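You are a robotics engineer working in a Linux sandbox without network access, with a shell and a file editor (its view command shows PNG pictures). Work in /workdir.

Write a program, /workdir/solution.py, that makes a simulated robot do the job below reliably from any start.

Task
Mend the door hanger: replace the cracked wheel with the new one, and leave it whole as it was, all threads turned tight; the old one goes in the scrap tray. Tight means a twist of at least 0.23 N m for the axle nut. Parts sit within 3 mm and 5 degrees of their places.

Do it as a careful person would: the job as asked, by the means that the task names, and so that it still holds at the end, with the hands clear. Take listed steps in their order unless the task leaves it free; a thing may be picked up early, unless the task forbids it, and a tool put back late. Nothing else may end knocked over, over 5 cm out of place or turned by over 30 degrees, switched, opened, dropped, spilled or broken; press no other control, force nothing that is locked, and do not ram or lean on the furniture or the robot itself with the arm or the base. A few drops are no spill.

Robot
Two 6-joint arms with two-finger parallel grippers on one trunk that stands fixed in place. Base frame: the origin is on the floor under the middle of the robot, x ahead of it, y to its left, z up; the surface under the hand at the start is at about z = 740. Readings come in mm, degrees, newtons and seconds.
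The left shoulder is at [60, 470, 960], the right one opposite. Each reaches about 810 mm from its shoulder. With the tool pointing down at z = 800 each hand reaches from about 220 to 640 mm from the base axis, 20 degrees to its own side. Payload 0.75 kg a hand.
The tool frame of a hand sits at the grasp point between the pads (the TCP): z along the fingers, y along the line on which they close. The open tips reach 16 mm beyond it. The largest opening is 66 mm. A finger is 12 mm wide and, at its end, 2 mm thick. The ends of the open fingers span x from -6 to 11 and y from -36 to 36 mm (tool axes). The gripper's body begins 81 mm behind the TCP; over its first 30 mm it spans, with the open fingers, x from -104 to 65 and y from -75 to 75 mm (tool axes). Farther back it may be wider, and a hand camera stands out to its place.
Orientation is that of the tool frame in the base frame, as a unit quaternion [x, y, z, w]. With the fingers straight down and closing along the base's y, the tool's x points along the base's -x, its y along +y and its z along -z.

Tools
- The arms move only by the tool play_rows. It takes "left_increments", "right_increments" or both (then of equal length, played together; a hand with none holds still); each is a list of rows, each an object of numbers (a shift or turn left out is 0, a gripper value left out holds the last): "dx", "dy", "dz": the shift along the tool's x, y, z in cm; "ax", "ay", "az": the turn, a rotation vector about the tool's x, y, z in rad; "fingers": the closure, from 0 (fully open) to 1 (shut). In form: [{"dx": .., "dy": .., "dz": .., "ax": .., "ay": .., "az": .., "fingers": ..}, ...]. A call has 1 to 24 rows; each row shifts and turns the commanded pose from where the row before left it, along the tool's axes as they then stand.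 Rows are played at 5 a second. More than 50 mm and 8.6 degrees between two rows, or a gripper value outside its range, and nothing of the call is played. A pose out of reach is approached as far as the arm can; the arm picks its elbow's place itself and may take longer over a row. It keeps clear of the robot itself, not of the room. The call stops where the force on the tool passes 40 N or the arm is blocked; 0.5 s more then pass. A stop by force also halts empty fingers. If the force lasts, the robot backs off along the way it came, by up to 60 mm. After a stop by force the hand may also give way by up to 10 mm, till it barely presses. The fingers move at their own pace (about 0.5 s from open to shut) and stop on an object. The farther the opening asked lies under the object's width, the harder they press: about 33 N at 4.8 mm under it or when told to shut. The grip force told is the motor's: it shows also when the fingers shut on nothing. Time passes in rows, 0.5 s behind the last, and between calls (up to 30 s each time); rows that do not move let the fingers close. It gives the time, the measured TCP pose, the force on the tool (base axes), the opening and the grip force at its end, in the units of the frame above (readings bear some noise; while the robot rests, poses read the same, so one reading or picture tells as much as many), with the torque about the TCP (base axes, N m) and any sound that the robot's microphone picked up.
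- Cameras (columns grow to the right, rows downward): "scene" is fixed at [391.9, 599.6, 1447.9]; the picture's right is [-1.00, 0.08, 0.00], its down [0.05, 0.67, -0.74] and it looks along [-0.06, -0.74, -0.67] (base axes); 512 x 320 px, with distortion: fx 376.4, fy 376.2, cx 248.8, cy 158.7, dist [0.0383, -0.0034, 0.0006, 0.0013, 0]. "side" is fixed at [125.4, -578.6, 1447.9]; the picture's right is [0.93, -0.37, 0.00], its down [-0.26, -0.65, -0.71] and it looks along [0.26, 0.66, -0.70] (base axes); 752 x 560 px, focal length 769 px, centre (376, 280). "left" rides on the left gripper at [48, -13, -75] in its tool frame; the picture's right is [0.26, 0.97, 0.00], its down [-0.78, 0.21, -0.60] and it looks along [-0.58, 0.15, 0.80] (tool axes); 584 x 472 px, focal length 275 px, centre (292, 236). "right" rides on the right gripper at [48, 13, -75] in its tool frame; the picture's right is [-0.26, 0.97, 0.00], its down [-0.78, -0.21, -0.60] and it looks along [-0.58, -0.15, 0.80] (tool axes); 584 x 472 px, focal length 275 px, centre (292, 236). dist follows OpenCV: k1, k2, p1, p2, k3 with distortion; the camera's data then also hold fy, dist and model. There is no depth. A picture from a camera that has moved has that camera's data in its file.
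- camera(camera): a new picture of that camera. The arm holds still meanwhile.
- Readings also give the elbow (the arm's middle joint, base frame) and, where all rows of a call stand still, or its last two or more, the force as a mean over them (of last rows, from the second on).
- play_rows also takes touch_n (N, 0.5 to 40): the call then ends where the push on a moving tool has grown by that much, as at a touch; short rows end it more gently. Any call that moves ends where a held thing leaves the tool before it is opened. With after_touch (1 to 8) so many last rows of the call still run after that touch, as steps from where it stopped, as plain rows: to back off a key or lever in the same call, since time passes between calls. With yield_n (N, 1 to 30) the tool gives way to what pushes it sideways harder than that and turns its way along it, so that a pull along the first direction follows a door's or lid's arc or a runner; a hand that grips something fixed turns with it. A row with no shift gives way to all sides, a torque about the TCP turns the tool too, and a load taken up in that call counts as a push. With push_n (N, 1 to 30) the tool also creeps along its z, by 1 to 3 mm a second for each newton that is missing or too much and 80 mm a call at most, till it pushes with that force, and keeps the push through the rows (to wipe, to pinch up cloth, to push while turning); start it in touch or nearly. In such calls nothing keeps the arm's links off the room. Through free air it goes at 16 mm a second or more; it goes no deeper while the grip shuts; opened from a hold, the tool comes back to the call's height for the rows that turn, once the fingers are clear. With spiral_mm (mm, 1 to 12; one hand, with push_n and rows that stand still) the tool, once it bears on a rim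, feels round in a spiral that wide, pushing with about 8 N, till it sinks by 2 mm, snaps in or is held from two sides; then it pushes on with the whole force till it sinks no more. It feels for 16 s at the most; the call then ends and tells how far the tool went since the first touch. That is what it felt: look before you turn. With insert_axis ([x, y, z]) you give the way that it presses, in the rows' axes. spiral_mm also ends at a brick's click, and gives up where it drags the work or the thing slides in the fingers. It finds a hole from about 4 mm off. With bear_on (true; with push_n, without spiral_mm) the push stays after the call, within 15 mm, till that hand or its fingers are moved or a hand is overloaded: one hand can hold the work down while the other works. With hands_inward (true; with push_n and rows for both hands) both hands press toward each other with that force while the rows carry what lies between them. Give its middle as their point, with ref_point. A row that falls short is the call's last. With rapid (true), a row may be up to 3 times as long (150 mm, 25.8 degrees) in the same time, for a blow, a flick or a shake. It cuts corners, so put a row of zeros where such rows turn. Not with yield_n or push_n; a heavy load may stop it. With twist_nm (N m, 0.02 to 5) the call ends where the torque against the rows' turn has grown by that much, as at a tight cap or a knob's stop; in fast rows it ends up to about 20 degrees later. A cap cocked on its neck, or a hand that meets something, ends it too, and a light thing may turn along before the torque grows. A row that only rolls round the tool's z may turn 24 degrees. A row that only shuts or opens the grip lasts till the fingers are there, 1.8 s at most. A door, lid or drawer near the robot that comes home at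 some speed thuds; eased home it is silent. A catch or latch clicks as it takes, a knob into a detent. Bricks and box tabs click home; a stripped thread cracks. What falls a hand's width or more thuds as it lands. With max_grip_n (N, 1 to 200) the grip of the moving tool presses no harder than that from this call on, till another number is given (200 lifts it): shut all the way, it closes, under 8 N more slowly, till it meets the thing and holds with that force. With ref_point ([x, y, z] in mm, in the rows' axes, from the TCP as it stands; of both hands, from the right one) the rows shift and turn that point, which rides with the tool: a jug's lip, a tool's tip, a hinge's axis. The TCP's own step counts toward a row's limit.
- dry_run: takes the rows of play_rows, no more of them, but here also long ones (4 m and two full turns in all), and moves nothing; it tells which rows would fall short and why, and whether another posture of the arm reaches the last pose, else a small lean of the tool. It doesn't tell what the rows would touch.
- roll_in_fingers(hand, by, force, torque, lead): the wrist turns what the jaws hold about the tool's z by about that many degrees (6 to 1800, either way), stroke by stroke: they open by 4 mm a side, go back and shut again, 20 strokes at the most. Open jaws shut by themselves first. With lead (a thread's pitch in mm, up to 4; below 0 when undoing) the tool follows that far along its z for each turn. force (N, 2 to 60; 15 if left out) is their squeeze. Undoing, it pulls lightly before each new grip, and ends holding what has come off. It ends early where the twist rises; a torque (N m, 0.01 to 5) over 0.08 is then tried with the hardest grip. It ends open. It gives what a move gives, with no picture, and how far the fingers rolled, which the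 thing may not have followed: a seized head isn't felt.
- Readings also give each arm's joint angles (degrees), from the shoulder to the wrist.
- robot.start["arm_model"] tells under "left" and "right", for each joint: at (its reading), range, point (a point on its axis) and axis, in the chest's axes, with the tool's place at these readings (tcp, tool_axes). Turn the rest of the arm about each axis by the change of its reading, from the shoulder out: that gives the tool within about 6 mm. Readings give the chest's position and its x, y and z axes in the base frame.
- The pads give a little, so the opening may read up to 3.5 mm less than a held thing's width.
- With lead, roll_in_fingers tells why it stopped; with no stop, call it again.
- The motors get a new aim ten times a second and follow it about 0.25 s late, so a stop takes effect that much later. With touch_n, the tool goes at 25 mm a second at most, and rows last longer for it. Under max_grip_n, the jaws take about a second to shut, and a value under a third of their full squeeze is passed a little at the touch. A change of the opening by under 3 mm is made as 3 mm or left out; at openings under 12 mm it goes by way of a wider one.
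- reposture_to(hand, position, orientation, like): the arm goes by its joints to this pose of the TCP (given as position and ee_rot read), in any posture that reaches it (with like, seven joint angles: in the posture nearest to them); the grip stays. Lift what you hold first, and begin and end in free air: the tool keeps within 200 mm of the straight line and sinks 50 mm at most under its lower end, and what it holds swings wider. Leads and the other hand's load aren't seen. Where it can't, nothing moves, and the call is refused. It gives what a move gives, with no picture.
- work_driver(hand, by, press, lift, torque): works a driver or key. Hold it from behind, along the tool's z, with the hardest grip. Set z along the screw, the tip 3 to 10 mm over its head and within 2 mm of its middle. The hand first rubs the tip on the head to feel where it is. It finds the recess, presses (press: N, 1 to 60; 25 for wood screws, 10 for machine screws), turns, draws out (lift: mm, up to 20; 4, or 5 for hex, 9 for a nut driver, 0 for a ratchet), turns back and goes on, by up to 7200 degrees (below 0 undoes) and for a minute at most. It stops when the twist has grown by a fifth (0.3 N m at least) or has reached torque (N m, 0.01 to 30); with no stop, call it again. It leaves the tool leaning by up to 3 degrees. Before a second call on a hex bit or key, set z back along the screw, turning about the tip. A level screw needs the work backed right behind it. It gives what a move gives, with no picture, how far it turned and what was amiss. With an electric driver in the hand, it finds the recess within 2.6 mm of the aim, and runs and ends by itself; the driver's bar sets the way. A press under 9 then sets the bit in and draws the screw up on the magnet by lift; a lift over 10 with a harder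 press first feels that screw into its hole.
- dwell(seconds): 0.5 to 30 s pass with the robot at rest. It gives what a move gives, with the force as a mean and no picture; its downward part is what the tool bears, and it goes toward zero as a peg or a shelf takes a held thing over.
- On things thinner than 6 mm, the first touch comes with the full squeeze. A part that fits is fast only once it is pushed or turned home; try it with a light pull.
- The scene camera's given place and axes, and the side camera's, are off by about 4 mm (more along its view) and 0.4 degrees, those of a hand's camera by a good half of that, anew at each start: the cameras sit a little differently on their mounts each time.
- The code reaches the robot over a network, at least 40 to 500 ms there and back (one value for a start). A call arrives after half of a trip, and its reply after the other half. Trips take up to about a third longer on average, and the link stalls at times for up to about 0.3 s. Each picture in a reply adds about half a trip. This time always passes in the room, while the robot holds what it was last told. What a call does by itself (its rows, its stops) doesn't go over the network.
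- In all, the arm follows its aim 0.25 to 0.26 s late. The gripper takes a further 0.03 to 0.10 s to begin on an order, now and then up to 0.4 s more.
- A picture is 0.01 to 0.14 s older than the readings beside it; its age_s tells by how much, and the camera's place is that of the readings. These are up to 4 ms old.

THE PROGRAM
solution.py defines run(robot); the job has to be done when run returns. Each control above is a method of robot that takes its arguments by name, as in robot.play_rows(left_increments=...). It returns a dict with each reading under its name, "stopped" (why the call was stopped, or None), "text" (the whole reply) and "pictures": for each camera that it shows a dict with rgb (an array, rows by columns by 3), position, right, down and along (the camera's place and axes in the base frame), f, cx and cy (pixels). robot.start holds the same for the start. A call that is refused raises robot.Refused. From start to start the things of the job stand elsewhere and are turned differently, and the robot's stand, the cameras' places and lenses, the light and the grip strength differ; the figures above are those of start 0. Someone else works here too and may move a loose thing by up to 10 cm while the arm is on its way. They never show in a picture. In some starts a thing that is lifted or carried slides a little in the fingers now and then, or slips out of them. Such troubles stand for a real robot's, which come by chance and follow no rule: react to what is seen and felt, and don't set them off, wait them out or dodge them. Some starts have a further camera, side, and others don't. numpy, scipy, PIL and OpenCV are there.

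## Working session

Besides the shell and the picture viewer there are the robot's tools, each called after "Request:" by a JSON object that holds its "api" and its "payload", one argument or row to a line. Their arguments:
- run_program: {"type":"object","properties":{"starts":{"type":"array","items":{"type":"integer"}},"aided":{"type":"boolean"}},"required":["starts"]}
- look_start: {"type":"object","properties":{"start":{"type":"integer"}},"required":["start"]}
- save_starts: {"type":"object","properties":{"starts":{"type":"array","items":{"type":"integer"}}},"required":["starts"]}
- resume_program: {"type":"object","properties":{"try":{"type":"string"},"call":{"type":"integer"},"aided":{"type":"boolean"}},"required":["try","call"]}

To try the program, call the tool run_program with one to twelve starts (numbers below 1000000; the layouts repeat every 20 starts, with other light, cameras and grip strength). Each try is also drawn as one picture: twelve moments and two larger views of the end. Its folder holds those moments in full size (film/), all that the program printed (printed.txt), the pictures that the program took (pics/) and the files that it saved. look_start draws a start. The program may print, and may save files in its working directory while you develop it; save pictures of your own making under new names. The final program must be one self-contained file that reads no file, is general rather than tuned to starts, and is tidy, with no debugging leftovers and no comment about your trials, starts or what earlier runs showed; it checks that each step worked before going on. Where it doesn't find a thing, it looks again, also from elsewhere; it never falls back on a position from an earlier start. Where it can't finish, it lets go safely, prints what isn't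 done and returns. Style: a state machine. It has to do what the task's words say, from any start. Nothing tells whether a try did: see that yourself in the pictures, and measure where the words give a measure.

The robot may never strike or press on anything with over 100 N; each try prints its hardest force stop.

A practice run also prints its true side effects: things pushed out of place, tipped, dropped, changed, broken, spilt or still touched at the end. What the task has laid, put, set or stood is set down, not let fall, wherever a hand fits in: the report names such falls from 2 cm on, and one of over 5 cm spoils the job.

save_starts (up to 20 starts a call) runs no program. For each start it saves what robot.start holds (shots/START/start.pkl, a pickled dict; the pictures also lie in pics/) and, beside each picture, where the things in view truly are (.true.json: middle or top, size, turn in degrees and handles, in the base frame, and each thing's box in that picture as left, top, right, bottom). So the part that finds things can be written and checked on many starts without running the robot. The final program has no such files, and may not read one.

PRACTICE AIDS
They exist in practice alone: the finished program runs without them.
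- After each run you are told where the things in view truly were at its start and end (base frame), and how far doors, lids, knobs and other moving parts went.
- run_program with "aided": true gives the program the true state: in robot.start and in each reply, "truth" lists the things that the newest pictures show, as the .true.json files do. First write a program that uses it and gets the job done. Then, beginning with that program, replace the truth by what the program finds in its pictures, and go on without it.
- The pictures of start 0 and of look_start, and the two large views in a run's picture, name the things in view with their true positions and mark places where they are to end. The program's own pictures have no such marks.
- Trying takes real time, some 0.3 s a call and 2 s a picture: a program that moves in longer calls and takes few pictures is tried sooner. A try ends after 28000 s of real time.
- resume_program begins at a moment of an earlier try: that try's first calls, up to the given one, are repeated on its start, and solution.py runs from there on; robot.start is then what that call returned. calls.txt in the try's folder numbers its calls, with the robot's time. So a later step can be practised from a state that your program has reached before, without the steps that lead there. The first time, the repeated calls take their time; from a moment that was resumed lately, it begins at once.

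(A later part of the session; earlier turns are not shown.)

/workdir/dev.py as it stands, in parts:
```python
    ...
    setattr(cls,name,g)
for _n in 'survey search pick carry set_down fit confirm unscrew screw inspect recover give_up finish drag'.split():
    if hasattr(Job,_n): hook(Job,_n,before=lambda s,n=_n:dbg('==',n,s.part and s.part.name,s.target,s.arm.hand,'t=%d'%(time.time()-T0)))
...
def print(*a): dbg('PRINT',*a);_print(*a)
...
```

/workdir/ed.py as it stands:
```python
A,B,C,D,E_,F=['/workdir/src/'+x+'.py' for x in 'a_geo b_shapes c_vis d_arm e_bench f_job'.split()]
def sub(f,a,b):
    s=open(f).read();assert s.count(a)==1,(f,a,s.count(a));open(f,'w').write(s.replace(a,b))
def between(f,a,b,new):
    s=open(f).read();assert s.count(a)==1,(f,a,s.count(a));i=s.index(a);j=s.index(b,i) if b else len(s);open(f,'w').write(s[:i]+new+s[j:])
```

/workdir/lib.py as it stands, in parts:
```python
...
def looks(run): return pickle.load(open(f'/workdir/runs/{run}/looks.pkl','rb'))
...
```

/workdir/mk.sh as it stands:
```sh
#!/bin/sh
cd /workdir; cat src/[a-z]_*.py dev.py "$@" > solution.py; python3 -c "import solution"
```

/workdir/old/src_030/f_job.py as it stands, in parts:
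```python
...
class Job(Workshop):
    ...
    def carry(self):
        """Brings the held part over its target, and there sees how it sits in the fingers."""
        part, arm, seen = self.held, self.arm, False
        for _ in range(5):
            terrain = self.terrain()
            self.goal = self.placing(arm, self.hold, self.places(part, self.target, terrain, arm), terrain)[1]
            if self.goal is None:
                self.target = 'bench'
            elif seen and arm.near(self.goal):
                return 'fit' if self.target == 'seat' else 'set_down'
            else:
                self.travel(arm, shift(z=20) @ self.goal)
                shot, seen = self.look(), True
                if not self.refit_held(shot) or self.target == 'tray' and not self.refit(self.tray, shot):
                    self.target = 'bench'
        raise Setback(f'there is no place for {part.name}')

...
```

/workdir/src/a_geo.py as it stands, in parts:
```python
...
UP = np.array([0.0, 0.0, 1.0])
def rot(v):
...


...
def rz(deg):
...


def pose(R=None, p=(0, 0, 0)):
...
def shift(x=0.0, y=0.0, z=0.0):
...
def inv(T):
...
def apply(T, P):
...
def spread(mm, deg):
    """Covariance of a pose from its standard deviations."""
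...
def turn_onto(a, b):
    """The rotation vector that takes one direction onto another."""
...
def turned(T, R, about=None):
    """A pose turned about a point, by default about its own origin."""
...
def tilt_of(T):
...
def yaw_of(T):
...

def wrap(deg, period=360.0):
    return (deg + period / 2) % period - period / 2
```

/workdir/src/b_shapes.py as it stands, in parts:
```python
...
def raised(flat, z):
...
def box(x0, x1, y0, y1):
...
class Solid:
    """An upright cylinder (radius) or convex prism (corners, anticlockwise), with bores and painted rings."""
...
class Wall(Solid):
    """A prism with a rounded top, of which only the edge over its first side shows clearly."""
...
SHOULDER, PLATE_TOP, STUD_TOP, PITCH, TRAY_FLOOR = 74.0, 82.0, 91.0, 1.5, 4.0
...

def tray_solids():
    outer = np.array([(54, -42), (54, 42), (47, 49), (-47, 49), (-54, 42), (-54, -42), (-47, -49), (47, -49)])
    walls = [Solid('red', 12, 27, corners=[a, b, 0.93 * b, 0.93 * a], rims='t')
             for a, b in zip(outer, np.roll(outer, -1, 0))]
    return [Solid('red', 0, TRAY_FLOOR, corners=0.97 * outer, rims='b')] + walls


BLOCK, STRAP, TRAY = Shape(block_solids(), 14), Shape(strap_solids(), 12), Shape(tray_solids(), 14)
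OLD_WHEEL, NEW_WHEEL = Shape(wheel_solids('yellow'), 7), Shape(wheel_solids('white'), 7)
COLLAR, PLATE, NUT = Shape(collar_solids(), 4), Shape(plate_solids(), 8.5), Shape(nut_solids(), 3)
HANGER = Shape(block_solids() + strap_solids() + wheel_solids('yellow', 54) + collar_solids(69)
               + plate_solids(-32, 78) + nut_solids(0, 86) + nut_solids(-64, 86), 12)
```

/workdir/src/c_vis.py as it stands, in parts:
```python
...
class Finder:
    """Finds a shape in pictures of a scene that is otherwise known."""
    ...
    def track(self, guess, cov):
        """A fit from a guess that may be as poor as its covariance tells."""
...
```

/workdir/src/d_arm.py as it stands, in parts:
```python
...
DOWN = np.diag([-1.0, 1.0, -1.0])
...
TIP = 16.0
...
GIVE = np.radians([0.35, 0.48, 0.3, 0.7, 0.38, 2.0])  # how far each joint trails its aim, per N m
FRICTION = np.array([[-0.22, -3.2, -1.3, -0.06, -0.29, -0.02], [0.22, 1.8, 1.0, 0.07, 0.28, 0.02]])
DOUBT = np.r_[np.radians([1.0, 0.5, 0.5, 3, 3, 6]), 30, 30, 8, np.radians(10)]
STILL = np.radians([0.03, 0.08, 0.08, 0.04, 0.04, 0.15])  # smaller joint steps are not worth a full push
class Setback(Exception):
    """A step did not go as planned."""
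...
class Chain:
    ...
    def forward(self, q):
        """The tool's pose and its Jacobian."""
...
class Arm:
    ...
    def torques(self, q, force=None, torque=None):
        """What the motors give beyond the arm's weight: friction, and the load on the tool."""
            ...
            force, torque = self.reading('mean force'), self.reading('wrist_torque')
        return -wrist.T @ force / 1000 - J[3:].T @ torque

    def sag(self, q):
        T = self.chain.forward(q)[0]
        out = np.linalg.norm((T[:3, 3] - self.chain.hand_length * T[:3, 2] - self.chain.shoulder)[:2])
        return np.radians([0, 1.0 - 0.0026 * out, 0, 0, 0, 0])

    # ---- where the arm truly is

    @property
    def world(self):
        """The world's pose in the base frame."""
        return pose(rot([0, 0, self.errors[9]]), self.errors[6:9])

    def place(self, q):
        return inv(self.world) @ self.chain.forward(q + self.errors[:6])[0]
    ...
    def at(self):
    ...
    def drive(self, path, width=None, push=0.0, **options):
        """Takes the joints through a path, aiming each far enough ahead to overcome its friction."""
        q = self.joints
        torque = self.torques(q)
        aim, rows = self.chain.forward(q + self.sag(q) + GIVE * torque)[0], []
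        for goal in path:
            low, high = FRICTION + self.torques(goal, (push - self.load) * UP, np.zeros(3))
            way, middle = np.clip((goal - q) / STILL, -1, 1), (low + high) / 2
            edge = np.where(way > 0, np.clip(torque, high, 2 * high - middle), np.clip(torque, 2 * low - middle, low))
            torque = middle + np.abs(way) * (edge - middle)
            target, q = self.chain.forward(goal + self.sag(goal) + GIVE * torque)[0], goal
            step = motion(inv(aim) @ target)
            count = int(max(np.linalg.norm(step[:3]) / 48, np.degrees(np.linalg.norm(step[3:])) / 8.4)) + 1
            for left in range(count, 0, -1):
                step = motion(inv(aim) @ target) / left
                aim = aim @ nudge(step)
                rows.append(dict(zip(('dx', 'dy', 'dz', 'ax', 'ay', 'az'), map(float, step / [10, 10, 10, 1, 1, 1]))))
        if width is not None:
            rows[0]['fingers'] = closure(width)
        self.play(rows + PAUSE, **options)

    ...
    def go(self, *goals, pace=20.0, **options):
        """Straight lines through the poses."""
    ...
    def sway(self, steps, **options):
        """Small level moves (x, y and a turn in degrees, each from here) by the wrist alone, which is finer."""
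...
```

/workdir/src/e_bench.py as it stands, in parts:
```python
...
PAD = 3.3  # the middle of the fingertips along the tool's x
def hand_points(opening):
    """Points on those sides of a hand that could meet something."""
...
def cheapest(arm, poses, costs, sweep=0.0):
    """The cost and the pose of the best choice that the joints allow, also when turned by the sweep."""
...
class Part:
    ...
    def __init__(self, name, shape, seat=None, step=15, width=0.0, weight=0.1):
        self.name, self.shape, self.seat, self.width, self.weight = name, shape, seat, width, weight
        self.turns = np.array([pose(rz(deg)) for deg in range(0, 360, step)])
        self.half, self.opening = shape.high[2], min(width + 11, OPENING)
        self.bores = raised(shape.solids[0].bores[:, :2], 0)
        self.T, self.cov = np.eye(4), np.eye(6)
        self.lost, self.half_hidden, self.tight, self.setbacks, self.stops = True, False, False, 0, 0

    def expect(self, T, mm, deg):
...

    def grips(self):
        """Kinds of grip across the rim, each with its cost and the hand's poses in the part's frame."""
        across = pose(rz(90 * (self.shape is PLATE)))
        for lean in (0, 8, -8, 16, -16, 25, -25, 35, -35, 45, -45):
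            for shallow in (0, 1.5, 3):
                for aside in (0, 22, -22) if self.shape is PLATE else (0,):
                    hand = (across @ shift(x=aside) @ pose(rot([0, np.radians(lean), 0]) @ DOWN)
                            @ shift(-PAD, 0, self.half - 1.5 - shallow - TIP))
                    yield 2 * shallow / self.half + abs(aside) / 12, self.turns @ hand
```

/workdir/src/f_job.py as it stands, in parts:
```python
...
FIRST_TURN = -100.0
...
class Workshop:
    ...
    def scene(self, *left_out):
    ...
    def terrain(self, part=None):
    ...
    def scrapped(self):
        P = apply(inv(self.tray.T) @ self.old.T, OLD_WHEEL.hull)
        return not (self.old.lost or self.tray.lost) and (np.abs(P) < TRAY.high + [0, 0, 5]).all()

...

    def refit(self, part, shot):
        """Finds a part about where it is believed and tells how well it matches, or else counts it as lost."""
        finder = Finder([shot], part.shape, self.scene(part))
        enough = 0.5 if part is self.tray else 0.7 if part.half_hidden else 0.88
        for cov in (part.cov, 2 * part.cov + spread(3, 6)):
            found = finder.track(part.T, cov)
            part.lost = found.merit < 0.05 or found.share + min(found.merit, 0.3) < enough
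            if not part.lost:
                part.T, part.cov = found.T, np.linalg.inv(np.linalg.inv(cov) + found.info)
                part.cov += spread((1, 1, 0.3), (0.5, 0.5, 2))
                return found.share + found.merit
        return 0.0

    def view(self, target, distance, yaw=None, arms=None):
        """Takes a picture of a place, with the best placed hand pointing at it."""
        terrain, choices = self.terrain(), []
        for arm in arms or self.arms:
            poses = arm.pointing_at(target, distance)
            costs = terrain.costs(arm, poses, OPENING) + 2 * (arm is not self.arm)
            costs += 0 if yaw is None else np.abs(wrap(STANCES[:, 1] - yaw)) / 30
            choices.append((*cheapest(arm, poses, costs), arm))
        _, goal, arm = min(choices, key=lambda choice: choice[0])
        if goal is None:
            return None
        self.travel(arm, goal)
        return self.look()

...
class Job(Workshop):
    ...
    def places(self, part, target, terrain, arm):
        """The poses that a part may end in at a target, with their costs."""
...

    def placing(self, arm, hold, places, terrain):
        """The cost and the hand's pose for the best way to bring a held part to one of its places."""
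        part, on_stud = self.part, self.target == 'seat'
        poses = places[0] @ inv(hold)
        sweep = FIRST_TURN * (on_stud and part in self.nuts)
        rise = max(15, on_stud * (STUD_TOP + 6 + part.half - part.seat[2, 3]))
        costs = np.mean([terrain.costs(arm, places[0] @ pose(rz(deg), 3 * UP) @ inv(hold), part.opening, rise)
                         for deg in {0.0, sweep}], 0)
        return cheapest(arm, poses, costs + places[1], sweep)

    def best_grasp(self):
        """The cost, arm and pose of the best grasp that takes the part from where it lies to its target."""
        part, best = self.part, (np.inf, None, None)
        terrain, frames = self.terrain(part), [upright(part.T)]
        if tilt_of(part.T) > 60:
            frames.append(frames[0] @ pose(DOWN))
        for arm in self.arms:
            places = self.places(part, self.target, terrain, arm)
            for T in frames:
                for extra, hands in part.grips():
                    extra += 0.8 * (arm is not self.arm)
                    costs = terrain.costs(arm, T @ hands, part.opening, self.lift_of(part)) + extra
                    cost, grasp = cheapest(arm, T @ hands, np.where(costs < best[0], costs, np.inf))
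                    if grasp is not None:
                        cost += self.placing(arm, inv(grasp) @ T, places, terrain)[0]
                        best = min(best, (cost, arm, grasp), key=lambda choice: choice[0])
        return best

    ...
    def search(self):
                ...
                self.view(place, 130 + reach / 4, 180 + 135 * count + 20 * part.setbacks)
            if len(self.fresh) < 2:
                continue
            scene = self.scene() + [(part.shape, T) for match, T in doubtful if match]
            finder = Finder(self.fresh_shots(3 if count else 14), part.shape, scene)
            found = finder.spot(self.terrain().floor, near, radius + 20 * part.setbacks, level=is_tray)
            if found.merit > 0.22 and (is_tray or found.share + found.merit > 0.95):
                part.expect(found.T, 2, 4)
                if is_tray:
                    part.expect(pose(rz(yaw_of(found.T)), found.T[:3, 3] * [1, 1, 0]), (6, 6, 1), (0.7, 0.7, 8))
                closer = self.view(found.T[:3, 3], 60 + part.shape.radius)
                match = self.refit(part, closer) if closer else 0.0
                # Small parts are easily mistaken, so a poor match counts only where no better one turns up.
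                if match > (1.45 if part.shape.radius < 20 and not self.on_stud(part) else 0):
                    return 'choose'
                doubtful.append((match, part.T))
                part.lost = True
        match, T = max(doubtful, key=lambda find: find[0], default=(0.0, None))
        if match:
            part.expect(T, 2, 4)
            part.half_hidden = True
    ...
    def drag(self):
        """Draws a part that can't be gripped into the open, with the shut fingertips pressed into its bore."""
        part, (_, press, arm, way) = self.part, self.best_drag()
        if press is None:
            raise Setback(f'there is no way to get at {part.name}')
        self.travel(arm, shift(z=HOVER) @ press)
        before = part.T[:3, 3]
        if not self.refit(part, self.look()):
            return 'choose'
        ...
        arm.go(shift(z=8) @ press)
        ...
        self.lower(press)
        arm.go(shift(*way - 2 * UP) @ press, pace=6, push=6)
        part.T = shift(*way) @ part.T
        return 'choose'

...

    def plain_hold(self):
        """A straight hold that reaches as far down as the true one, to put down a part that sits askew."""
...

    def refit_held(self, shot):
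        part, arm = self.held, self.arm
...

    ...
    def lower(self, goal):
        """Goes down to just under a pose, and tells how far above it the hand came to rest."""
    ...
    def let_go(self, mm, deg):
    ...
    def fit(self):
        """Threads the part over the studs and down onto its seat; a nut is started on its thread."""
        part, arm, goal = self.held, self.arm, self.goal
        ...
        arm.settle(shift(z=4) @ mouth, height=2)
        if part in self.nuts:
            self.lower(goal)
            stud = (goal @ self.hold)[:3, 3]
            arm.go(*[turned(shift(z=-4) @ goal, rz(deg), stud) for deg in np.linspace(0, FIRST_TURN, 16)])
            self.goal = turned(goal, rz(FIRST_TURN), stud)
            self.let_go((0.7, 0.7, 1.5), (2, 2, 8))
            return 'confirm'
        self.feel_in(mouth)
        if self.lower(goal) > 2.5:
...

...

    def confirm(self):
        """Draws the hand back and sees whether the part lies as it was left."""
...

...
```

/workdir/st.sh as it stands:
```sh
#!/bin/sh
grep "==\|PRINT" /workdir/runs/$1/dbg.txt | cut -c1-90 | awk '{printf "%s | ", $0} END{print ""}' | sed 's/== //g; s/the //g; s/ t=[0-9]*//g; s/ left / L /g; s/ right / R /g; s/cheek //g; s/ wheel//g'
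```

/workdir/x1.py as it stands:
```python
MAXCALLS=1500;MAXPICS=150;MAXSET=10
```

```bash
cd /workdir; python3 - <<'E'
from ed import *
between(B,'def tray_solids():','BLOCK, STRAP, TRAY =','''def tray_solids():
    def outline(inset):
        return np.array([middle + (10 - inset) * rz(90 * index + deg)[:2, 0]
                         for index, middle in enumerate(box(-45, 45, -40, 40)) for deg in (180, 225, 270)])

    outer, inner = outline(0), outline(3.5)
    return [Solid('red', 0, TRAY_FLOOR, corners=outline(1.5), rims='b')] + [
        Wall('red', TRAY_FLOOR, 27, corners=[outer[i - 1], outer[i], inner[i], inner[i - 1]], rims='t')
        for i in range(len(outer))]


''')
# two-slope lead
sub(D,'''DOUBT = np.r_''','''STIFFER = np.array([0, 0.85, 0.5, 0, 0, 0])  # the share of the give that is gone when the tool is pressed down
DOUBT = np.r_''')
between(D,'    def sag(self, q):','    # ---- where the arm truly is','''    def aim_for(self, q, torque):
        """The commanded pose at which the joints rest at these angles with these torques."""
        T = self.chain.forward(q)[0]
        out = np.linalg.norm((T[:3, 3] - self.chain.hand_length * T[:3, 2] - self.chain.shoulder)[:2])
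        sag = np.radians([0, 1.0 - 0.0026 * out, 0, 0, 0, 0])
        return self.chain.forward(q + sag + GIVE * (torque - STIFFER * np.maximum(torque - FRICTION[1], 0)))[0]

''')
sub(D,'aim, rows = self.chain.forward(q + self.sag(q) + GIVE * torque)[0], []','aim, rows = self.aim_for(q, torque), []')
sub(D,'target, q = self.chain.forward(goal + self.sag(goal) + GIVE * torque)[0], goal','target, q = self.aim_for(goal, torque), goal')
# grips
between(E_,'    def grips(self):',None,'''    def grips(self):
        """Kinds of grip across the rim, each with its cost and the hand's poses in the part's frame."""
        standing = bool(tilt_of(self.T) > 45)
        leans = [0, 8, -8, 16, -16, 25, -25, 35, -35, 45, -45] + [65, -65, 89, -89] * standing
        if self.shape is PLATE:
            spots = [(abs(aside) / 12, pose(rz(90)) @ shift(x=aside)) for aside in (0, 22, -22)]
        else:
            spots = [(0, np.eye(4))] + [(2, pose(rz(30)))] * (standing and self.shape is NUT)
        for lean, shallow, (cost, spot) in product(leans, (0, 1.5, 3), spots):
            hand = spot @ pose(rot([0, np.radians(lean), 0]) @ DOWN) @ shift(-PAD, 0, self.half - 1.5 - shallow - TIP)
            yield cost + 2 * shallow / self.half, self.turns @ hand
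''')
sub(E_,"        self.bores = raised(shape.solids[0].bores[:, :2], 0)\n","        self.bores, self.bore_radii = raised(shape.solids[0].bores[:, :2], 0), shape.solids[0].bores[:, 2]\n")
# placing
between(F,'    def placing(self, arm, hold, places, terrain):','    def best_grasp(self):','''    def placing(self, arm, hold, places, terrain):
        """The cost and the hand's pose for the best way to bring a held part to one of its places."""
        part, on_stud, (ends, extra) = self.part, self.target == 'seat', places
        sweep = FIRST_TURN * (on_stud and part in self.nuts)
        rise = max(15, on_stud * (STUD_TOP + 6 + part.half - part.seat[2, 3]))

        def best(hand, more):
            costs = np.mean([terrain.costs(arm, ends @ pose(rz(deg), 3 * UP) @ hand, part.opening, rise)
                             for deg in {0.0, sweep}], 0)
            turning = 0.3 * (1 - (ends @ hand)[:, :3, 0] @ arm.at[:3, 0]) * (part is self.held)
            return cheapest(arm, ends @ hand, costs + extra + turning + more, sweep)

        flat = best(inv(hold), 0)
        return best(part.tipped(inv(hold)), 6) if flat[1] is None and self.target == 'bench' else flat

''')
open(E_,'a').write('''
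    def tipped(self, hand):
        """For a grip that can't lay the part flat, the hand's pose that sets it on its rim, to settle from there."""
        R = rot(turn_onto(-hand[:3, 2], UP) * (1 - 40 / max(tilt_of(hand), 40)))
        lowest = (np.vstack([self.shape.feet, apply(hand, hand_points(self.opening))]) @ R[2]).min()
        return pose(R, -(lowest + self.half) * UP) @ hand
''')
sub(F,'''            places = self.places(part, self.target, terrain, arm)
            self.goal = self.placing(arm, self.hold, places, terrain)[1]
            if self.goal is None and self.target == 'bench':
                self.goal = self.placing(arm, self.plain_hold(), places, terrain)[1]
''','''            self.goal = self.placing(arm, self.hold, self.places(part, self.target, terrain, arm), terrain)[1]
''')
between(F,'    def plain_hold(self):','    def refit_held','')
# tray
between(F,'    def refit(self, part, shot):','    def view(self','''    def refit(self, part, shot):
        """Finds a part about where it is believed and tells how well it matches, or else counts it as lost."""
        finder = Finder([shot], part.shape, self.scene(part))
        for cov in (part.cov, 2 * part.cov + spread(3, 6)):
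            found = finder.track(part.T, cov)
            part.lost = found.merit < 0.05 or found.share + min(found.merit, 0.3) < (0.7 if part.half_hidden else 0.88)
            if not part.lost:
                part.T, part.cov = found.T, np.linalg.inv(np.linalg.inv(cov) + found.info)
                part.cov += spread((1, 1, 0.3), (0.5, 0.5, 2))
                return found.share + found.merit
        return 0.0

    def refit_tray(self, shot):
        """The same for the tray, which stands level and is so nearly square that either side may be the long one."""
        tray, finder = self.tray, Finder([shot], TRAY, self.scene(self.tray))
        fits = [finder.track(levelled(tray.T) @ pose(rz(deg)), spread((6, 6, 1.5), (0.7, 0.7, 8))) for deg in (0, 90)]
        found = max(fits, key=lambda found: found.share + found.merit)
        tray.lost = found.merit < 0.05 or found.share + min(found.merit, 0.3) < 0.6
        tray.T = tray.T if tray.lost else levelled(found.T)
        return 0.0 if tray.lost else found.share + found.merit

''')
sub(A,'''def wrap(deg''','''def levelled(T):
    """The pose brought down flat onto the bench."""
    return pose(rz(yaw_of(T)), T[:3, 3] * [1, 1, 0])


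def wrap(deg''')
sub(F,'''                if is_tray:
                    part.expect(pose(rz(yaw_of(found.T)), found.T[:3, 3] * [1, 1, 0]), (6, 6, 1), (0.7, 0.7, 8))
                closer = self.view(found.T[:3, 3], 60 + part.shape.radius)
                match = self.refit(part, closer) if closer else 0.0
''','''                closer = self.view(found.T[:3, 3], 60 + part.shape.radius)
                match = self.refit(part, closer) if closer else 0.0
''')
sub(F,'''        finder = Finder([shot], part.shape, self.scene(part))
        for cov in (part.cov''','''        if part is self.tray:
            return self.refit_tray(shot)
        finder = Finder([shot], part.shape, self.scene(part))
        for cov in (part.cov''')
sub(F,"(np.abs(P) < TRAY.high + [0, 0, 5]).all()","(np.abs(P) < TRAY.high + [3, 3, 5]).all()")
# drag
sub(F,'''        arm.go(shift(*way - 2 * UP) @ press, pace=6, push=6)
''','''        # The tips bear on the rim of a narrow bore; into a wide one they only dip, or they would wedge.
        arm.go(shift(*way - 2.5 * UP) @ press, pace=6, push=5 * (part.bore_radii[0] < 7))
''')
# nut start
sub(F,'''        if part in self.nuts:
            self.lower(goal)
            stud = (goal @ self.hold)[:3, 3]
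            arm.go(*[turned(shift(z=-4) @ goal, rz(deg), stud) for deg in np.linspace(0, FIRST_TURN, 16)])
            self.goal = turned(goal, rz(FIRST_TURN), stud)
            self.let_go((0.7, 0.7, 1.5), (2, 2, 8))
            return 'confirm'
''','''        if part in self.nuts:
            return 'start_nut'
''')
sub(F,'''"""Threads the part over the studs and down onto its seat; a nut is started on its thread."""''','''"""Threads the part over the studs and down onto its seat."""''')
sub(F,'''    def confirm(self):''','''    def start_nut(self):
        """Sets a nut on its stud and gives it a first turn, and lets go only when it still bears there."""
        arm, goal, stud = self.arm, self.goal, (self.goal @ self.hold)[:3, 3]
        self.lower(goal)
        arm.go(*[turned(shift(z=-4) @ goal, rz(deg), stud) for deg in np.linspace(0, FIRST_TURN, 16)])
        self.goal = turned(goal, rz(FIRST_TURN), stud)
        for leeway in (1.5, 2.0, 2.5, 3.0):
            miss = arm.miss(self.goal)
            if np.hypot(*miss[:2]) > leeway:
                arm.sway([miss[[0, 1, 5]]], push=4)
            elif miss[2] < -leeway / 1.5:
                self.lower(self.goal)
            else:
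                self.let_go((0.7, 0.7, 1.5), (2, 2, 8))
                return 'confirm'
        raise Setback(f'{self.held.name} does not sit on its stud')

    def confirm(self):''')
E
sed -i "s/finish drag'/finish drag start_nut'/" dev.py; ./mk.sh x1.py; cat > t32.py <<'E'
from lib import *
import collections
O=collections.defaultdict(list)
for run in sorted(x.split('/')[-2] for x in glob.glob('runs/029*/looks.pkl')+glob.glob('runs/03*/looks.pkl')):
    L=looks(run)
    for a,b in zip(L,L[1:]):
        if a['kind']=='spot' and b['kind']=='track' and a['shape']==b['shape'] and a['shape'] in('axle nut','brass collar'):
            ok=bool(b['truth']) and np.linalg.norm(b['T'][:3,3]-b['truth'][0])<6
            O[a['shape'],bool(ok)].append((round(float(b['share']),2),round(float(b['merit']),2)))
for k,v in O.items(): print(k,len(v),sorted(v,reverse=not k[1])[:14])
E
python3 t32.py
```

```text
('brass collar', True) 36 [(0.48, 0.28), (0.48, 0.34), (0.49, 0.3), (0.49, 0.4), (0.49, 0.43), (0.5, 0.44), (0.51, 0.33), (0.52, 0.28), (0.54, 0.33), (0.56, 0.42), (0.59, 0.52), (0.63, 0.49), (0.63, 0.51), (0.63, 0.53)]
('axle nut', True) 23 [(0.76, 1.05), (0.8, 1.06), (0.81, 1.02), (0.81, 1.09), (0.82, 1.07), (0.83, 0.42), (0.83, 0.45), (0.83, 0.88), (0.84, 0.84), (0.84, 0.9), (0.84, 1.06), (0.88, 1.04), (0.9, 0.41), (0.9, 1.11)]
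('axle nut', False) 47 [(0.94, 0.49), (0.91, 0.48), (0.79, 0.46), (0.78, 0.56), (0.78, 0.52), (0.76, 0.42), (0.74, 0.39), (0.66, 0.22), (0.65, 0.57), (0.65, 0.44), (0.62, 0.5), (0.61, 0.49), (0.6, 0.21), (0.6, 0.11)]
('brass collar', False) 9 [(0.88, 0.94), (0.74, 0.65), (0.72, 0.65), (0.68, 0.96), (0.68, 0.93), (0.65, 0.68), (0.56, 0.29), (0.5, 0.56), (0.38, 0.28)]
```

```bash
cd /workdir; ./st.sh 032_start110 | sed 's/.*TEST: drag collar/drag collar/' | cut -c1-900; grep "collar pic" runs/032_start110/dbg.txt | sed 's/  */ /g; s/brass collar //' | awk 'NR>3' | cut -c1-135 | awk '{n=substr($1,2)+0} n<330 || (/track/ && n<620)' | head -40
```

```text
drag collar | [267] drag collar seat R | [273] search collar seat R | [330] PRINT Setback in search: collar is not to be seen | [330] recover collar seat R | [331] search collar seat R | [398] pick collar seat R | [406] carry collar bench L | [409] set_down collar bench L | [412] PRINT Setback in set_down: something is in way under collar | [412] recover collar bench L | [413] carry collar bench L | [417] set_down collar bench L | [420] PRINT Setback in set_down: something is in way under collar | [420] recover collar bench L | [421] carry collar bench L | [425] set_down collar bench L | [428] PRINT Setback in set_down: something is in way under collar | [428] recover collar bench L | [429] carry collar bench L | [432] set_down collar bench L | [437] confirm collar bench L | [440] pick collar seat L | [444] search collar seat R | [450] pick collar seat R | [458] carry collar seat R | [46
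[269] track pic [41] share 0.91 merit 1.08 [-87.17 97.52 3.35] tilt 0.83 yaw -7.08 ERR [-0.17 -0.48 -0.65] 0
[280] spot pic [42, 43] share 0.84 merit -0.01 [-186.34 130.05 13.77] tilt 89.04 yaw 72.72 ERR [ -72.34 26.05 -142.23] 1
[282] spot pic [42, 43, 44] share 1.0 merit -0.08 [-160.18 244.44 16.27] tilt 67.41 yaw 111.7 ERR [ -49.18 144.44 -141.73] 0
[285] spot pic [43, 44, 45] share 0.16 merit -0.02 [-144.82 49.02 13.21] tilt 27.47 yaw 152.28 ERR [ -33.82 -56.98 -141.79] 2
[287] spot pic [44, 45, 46] share 0.72 merit -0.01 [-72.54 167.45 10.37] tilt 88.38 yaw 157.16 ERR [ -74.54 69.45 -176.63] 13
[289] spot pic [45, 46, 47] share 0.59 merit 0.12 [-72.52 233.22 10.06] tilt 60.69 yaw 58.8 ERR [ -21.52 61.22 -168.94] 16
[292] spot pic [46, 47, 48] share 0.54 merit 0.11 [ 86.45 127.84 11.48] tilt 52.29 yaw -160.33 ERR [ 236.45 -74.16 -168.52] 20
[294] spot pic [47, 48, 49] share 0.62 merit -0.06 [-190.17 248.03 6.97] tilt 83.35 yaw -166.5 ERR [ 39.83 78.03 -180.03] 5
[297] spot pic [48, 49, 50] share 0.19 merit 0.02 [-174.55 -58.26 12.8 ] tilt 82.83 yaw -5.47 ERR [ 75.45 -143.26 -175.2 ] 3
[300] spot pic [49, 50, 51] share 0.65 merit 0.09 [-162.57 -67.68 17.13] tilt 87.0 yaw 27.14 ERR [ 40.43 -62.68 -171.87] 3
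[302] spot pic [50, 51, 52] share 0.52 merit 0.12 [-64.2 21.89 15.22] tilt 87.68 yaw -75.08 ERR [ 32.8 61.89 -171.78] 3
[305] spot pic [51, 52, 53] share 0.26 merit 0.1 [-162.96 -58.51 27.6 ] tilt 89.26 yaw -177.87 ERR [-161.96 -77.51 -158.4 ] 3
[308] spot pic [52, 53, 54] share 0.08 merit -0.02 [160.99 451.21 16.48] tilt 62.96 yaw -49.61 ERR [ 70.99 375.21 -174.52] 28
[312] spot pic [53, 54, 55] share 0.65 merit 0.06 [-21.52 -8.65 60.77] tilt 63.78 yaw -28.82 ERR [ 151.48 225.35 -234.23] 1
[314] spot pic [54, 55, 56] share 0.58 merit -0.28 [-124.06 259.84 23.07] tilt 65.23 yaw 55.66 ERR [ 48.94 493.84 -271.93] 1
[317] spot pic [55, 56, 57] share 0.51 merit -0.19 [-134.08 215.42 38.3 ] tilt 62.38 yaw 24.28 ERR [ 39.92 450.42 -256.7 ] 1
[320] spot pic [56, 57, 58] share 0.51 merit -0.1 [-162.11 252.08 26.77] tilt 66.44 yaw -102.81 ERR [ 11.89 486.08 -268.23] 1
[324] spot pic [57, 58, 59] share 0.85 merit -0.13 [-171.76 234.27 30.15] tilt 60.22 yaw 81.76 ERR [ 116.24 354.27 -189.85] 1
[327] spot pic [58, 59, 60] share 0.87 merit 0.15 [-70.05 -28.39 12.28] tilt 72.65 yaw -102.75 ERR [ 6.95 147.61 -209.72] 1
[350] track pic [68] share 0.38 merit 0.28 [-201.93 386.74 10.93] tilt 44.27 yaw 118.86 ERR [ -27.93 618.74 -284.07] 1
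[350] track pic [68] share 0.48 merit 0.44 [-199.35 387.53 7.03] tilt 34.29 yaw 127.2 ERR [ -25.35 619.53 -287.97] 1
[354] track pic [70] share 0.5 merit 0.56 [-201.68 387.66 10. ] tilt 10.1 yaw -30.16 ERR [ -26.68 620.66 -285. ] 1
[354] track pic [70] share 0.55 merit 0.54 [-200.66 387.71 8.49] tilt 10.51 yaw -21.8 ERR [ -25.66 620.71 -286.51] 1
[359] track pic [72] share 0.56 merit 0.29 [-202.93 386.77 10.51] tilt 4.26 yaw -57.51 ERR [ -27.93 619.77 -284.49] 1
[359] track pic [72] share 0.59 merit 0.3 [-203.36 386.89 9.31] tilt 6.91 yaw -63.6 ERR [ -28.36 619.89 -285.69] 1
[383] track pic [80] share 0.74 merit 0.65 [-49.3 404.2 26.24] tilt 4.78 yaw 18.94
[401] track pic [86] share 0.72 merit 0.65 [-49.24 404.1 25.68] tilt 3.19 yaw 19.13 ERR [-169.24 575.1 21.68] 180
[409] track pic [87] share 0.54 merit 0.34 [-166.35 123.16 30.25] tilt 2.01 yaw 15.23 ERR [-286.35 294.16 26.25] 180
[409] track pic [87] share 0.66 merit 0.4 [-165.95 123.71 28.29] tilt 8.23 yaw 14.87 ERR [-285.95 294.71 24.29] 180
[417] track pic [88] share 0.66 merit 0.46 [-82.78 118.7 36.15] tilt 0.72 yaw 135.52 ERR [-202.78 289.7 32.15] 180
[425] track pic [89] share 0.65 merit 0.42 [-192.34 94.32 52.01] tilt 3.37 yaw 44.65 ERR [-312.34 265.32 48.01] 180
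[432] track pic [90] share 0.53 merit 0.52 [-203.12 173.98 50.2 ] tilt 1.7 yaw 14.87 ERR [-323.12 344.98 46.2 ] 180
[432] track pic [90] share 0.6 merit 0.52 [-202.71 174.72 48.95] tilt 7.64 yaw 14.93 ERR [-322.71 345.72 44.95] 180
[440] track pic [91] share 0.71 merit 0.8 [-218.22 179.42 3.88] tilt 0.45 yaw 14.06 ERR [-338.22 350.42 -0.12] 180
[444] track pic [92] share 0.35 merit 0.12 [-223.49 177.72 4.65] tilt 0.56 yaw 14.58
[444] track pic [92] share 0.5 merit 0.43 [-223.55 177.9 6.39] tilt 5.68 yaw 15.1
[446] track pic [93] share 0.65 merit 0.68 [-219.13 176.55 14.93] tilt 2.65 yaw -167.96
[450] track pic [95] share 0.88 merit 0.94 [-219.39 177.12 14.89] tilt 18.33 yaw -12.43
[453] track pic [96] share 0.72 merit 0.78 [-220.6 177.88 13.24] tilt 18.67 yaw -8.01
[461] track pic [97] share 0.51 merit 0.29 [ 0.27 -1.67 111.65] tilt 12.2 yaw -0.69
```

```bash
cd /workdir && wc -l src/*.py && cat mk.sh && cat x1.py && ls && free -m && nproc
```

```text
   95 src/a_geo.py
  231 src/b_shapes.py
  345 src/c_vis.py
  318 src/d_arm.py
  150 src/e_bench.py
  745 src/f_job.py
 1884 total
#!/bin/sh
cd /workdir; cat src/[a-z]_*.py dev.py "$@" > solution.py; python3 -c "import solution"
MAXCALLS=1500;MAXPICS=150;MAXSET=10
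a1.py
a2.py
dat.py
dev.py
e1.py
e10.py
e11.py
e12.py
e13.py
e14.py
e15.py
e16.py
e2.py
e3.py
e4.py
e5.py
e6.py
e7.py
e8.py
e9.py
ecom.py
ed.py
errs.pkl
exp_base.py
fing.py
fing2.py
fing3.py
fits.pkl
kin.py
lg.sh
lib.py
mk.sh
mont.py
old
paints.pkl
pics
pics.py
reach.py
runs
shots
solution.py
src
st.sh
start0
summ.py
t1.py
t10.py
t11.py
t12.py
t13.py
t14.py
t15.py
t16.py
t17.py
t18.py
t19.py
t2.py
t20.py
t21.py
t22.py
t23.py
t24.py
t25.py
t26.py
t27.py
t28.py
t29.py
t3.py
t30.py
t31.py
t32.py
t4.py
t5.py
t6.py
t7.py
t8.py
t9.py
v
x1.py
x2.py
x3.py
               total        used        free      shared  buff/cache   available
Mem:            3987         350        3670          13         181        3637
Swap:              0           0           0
2
```

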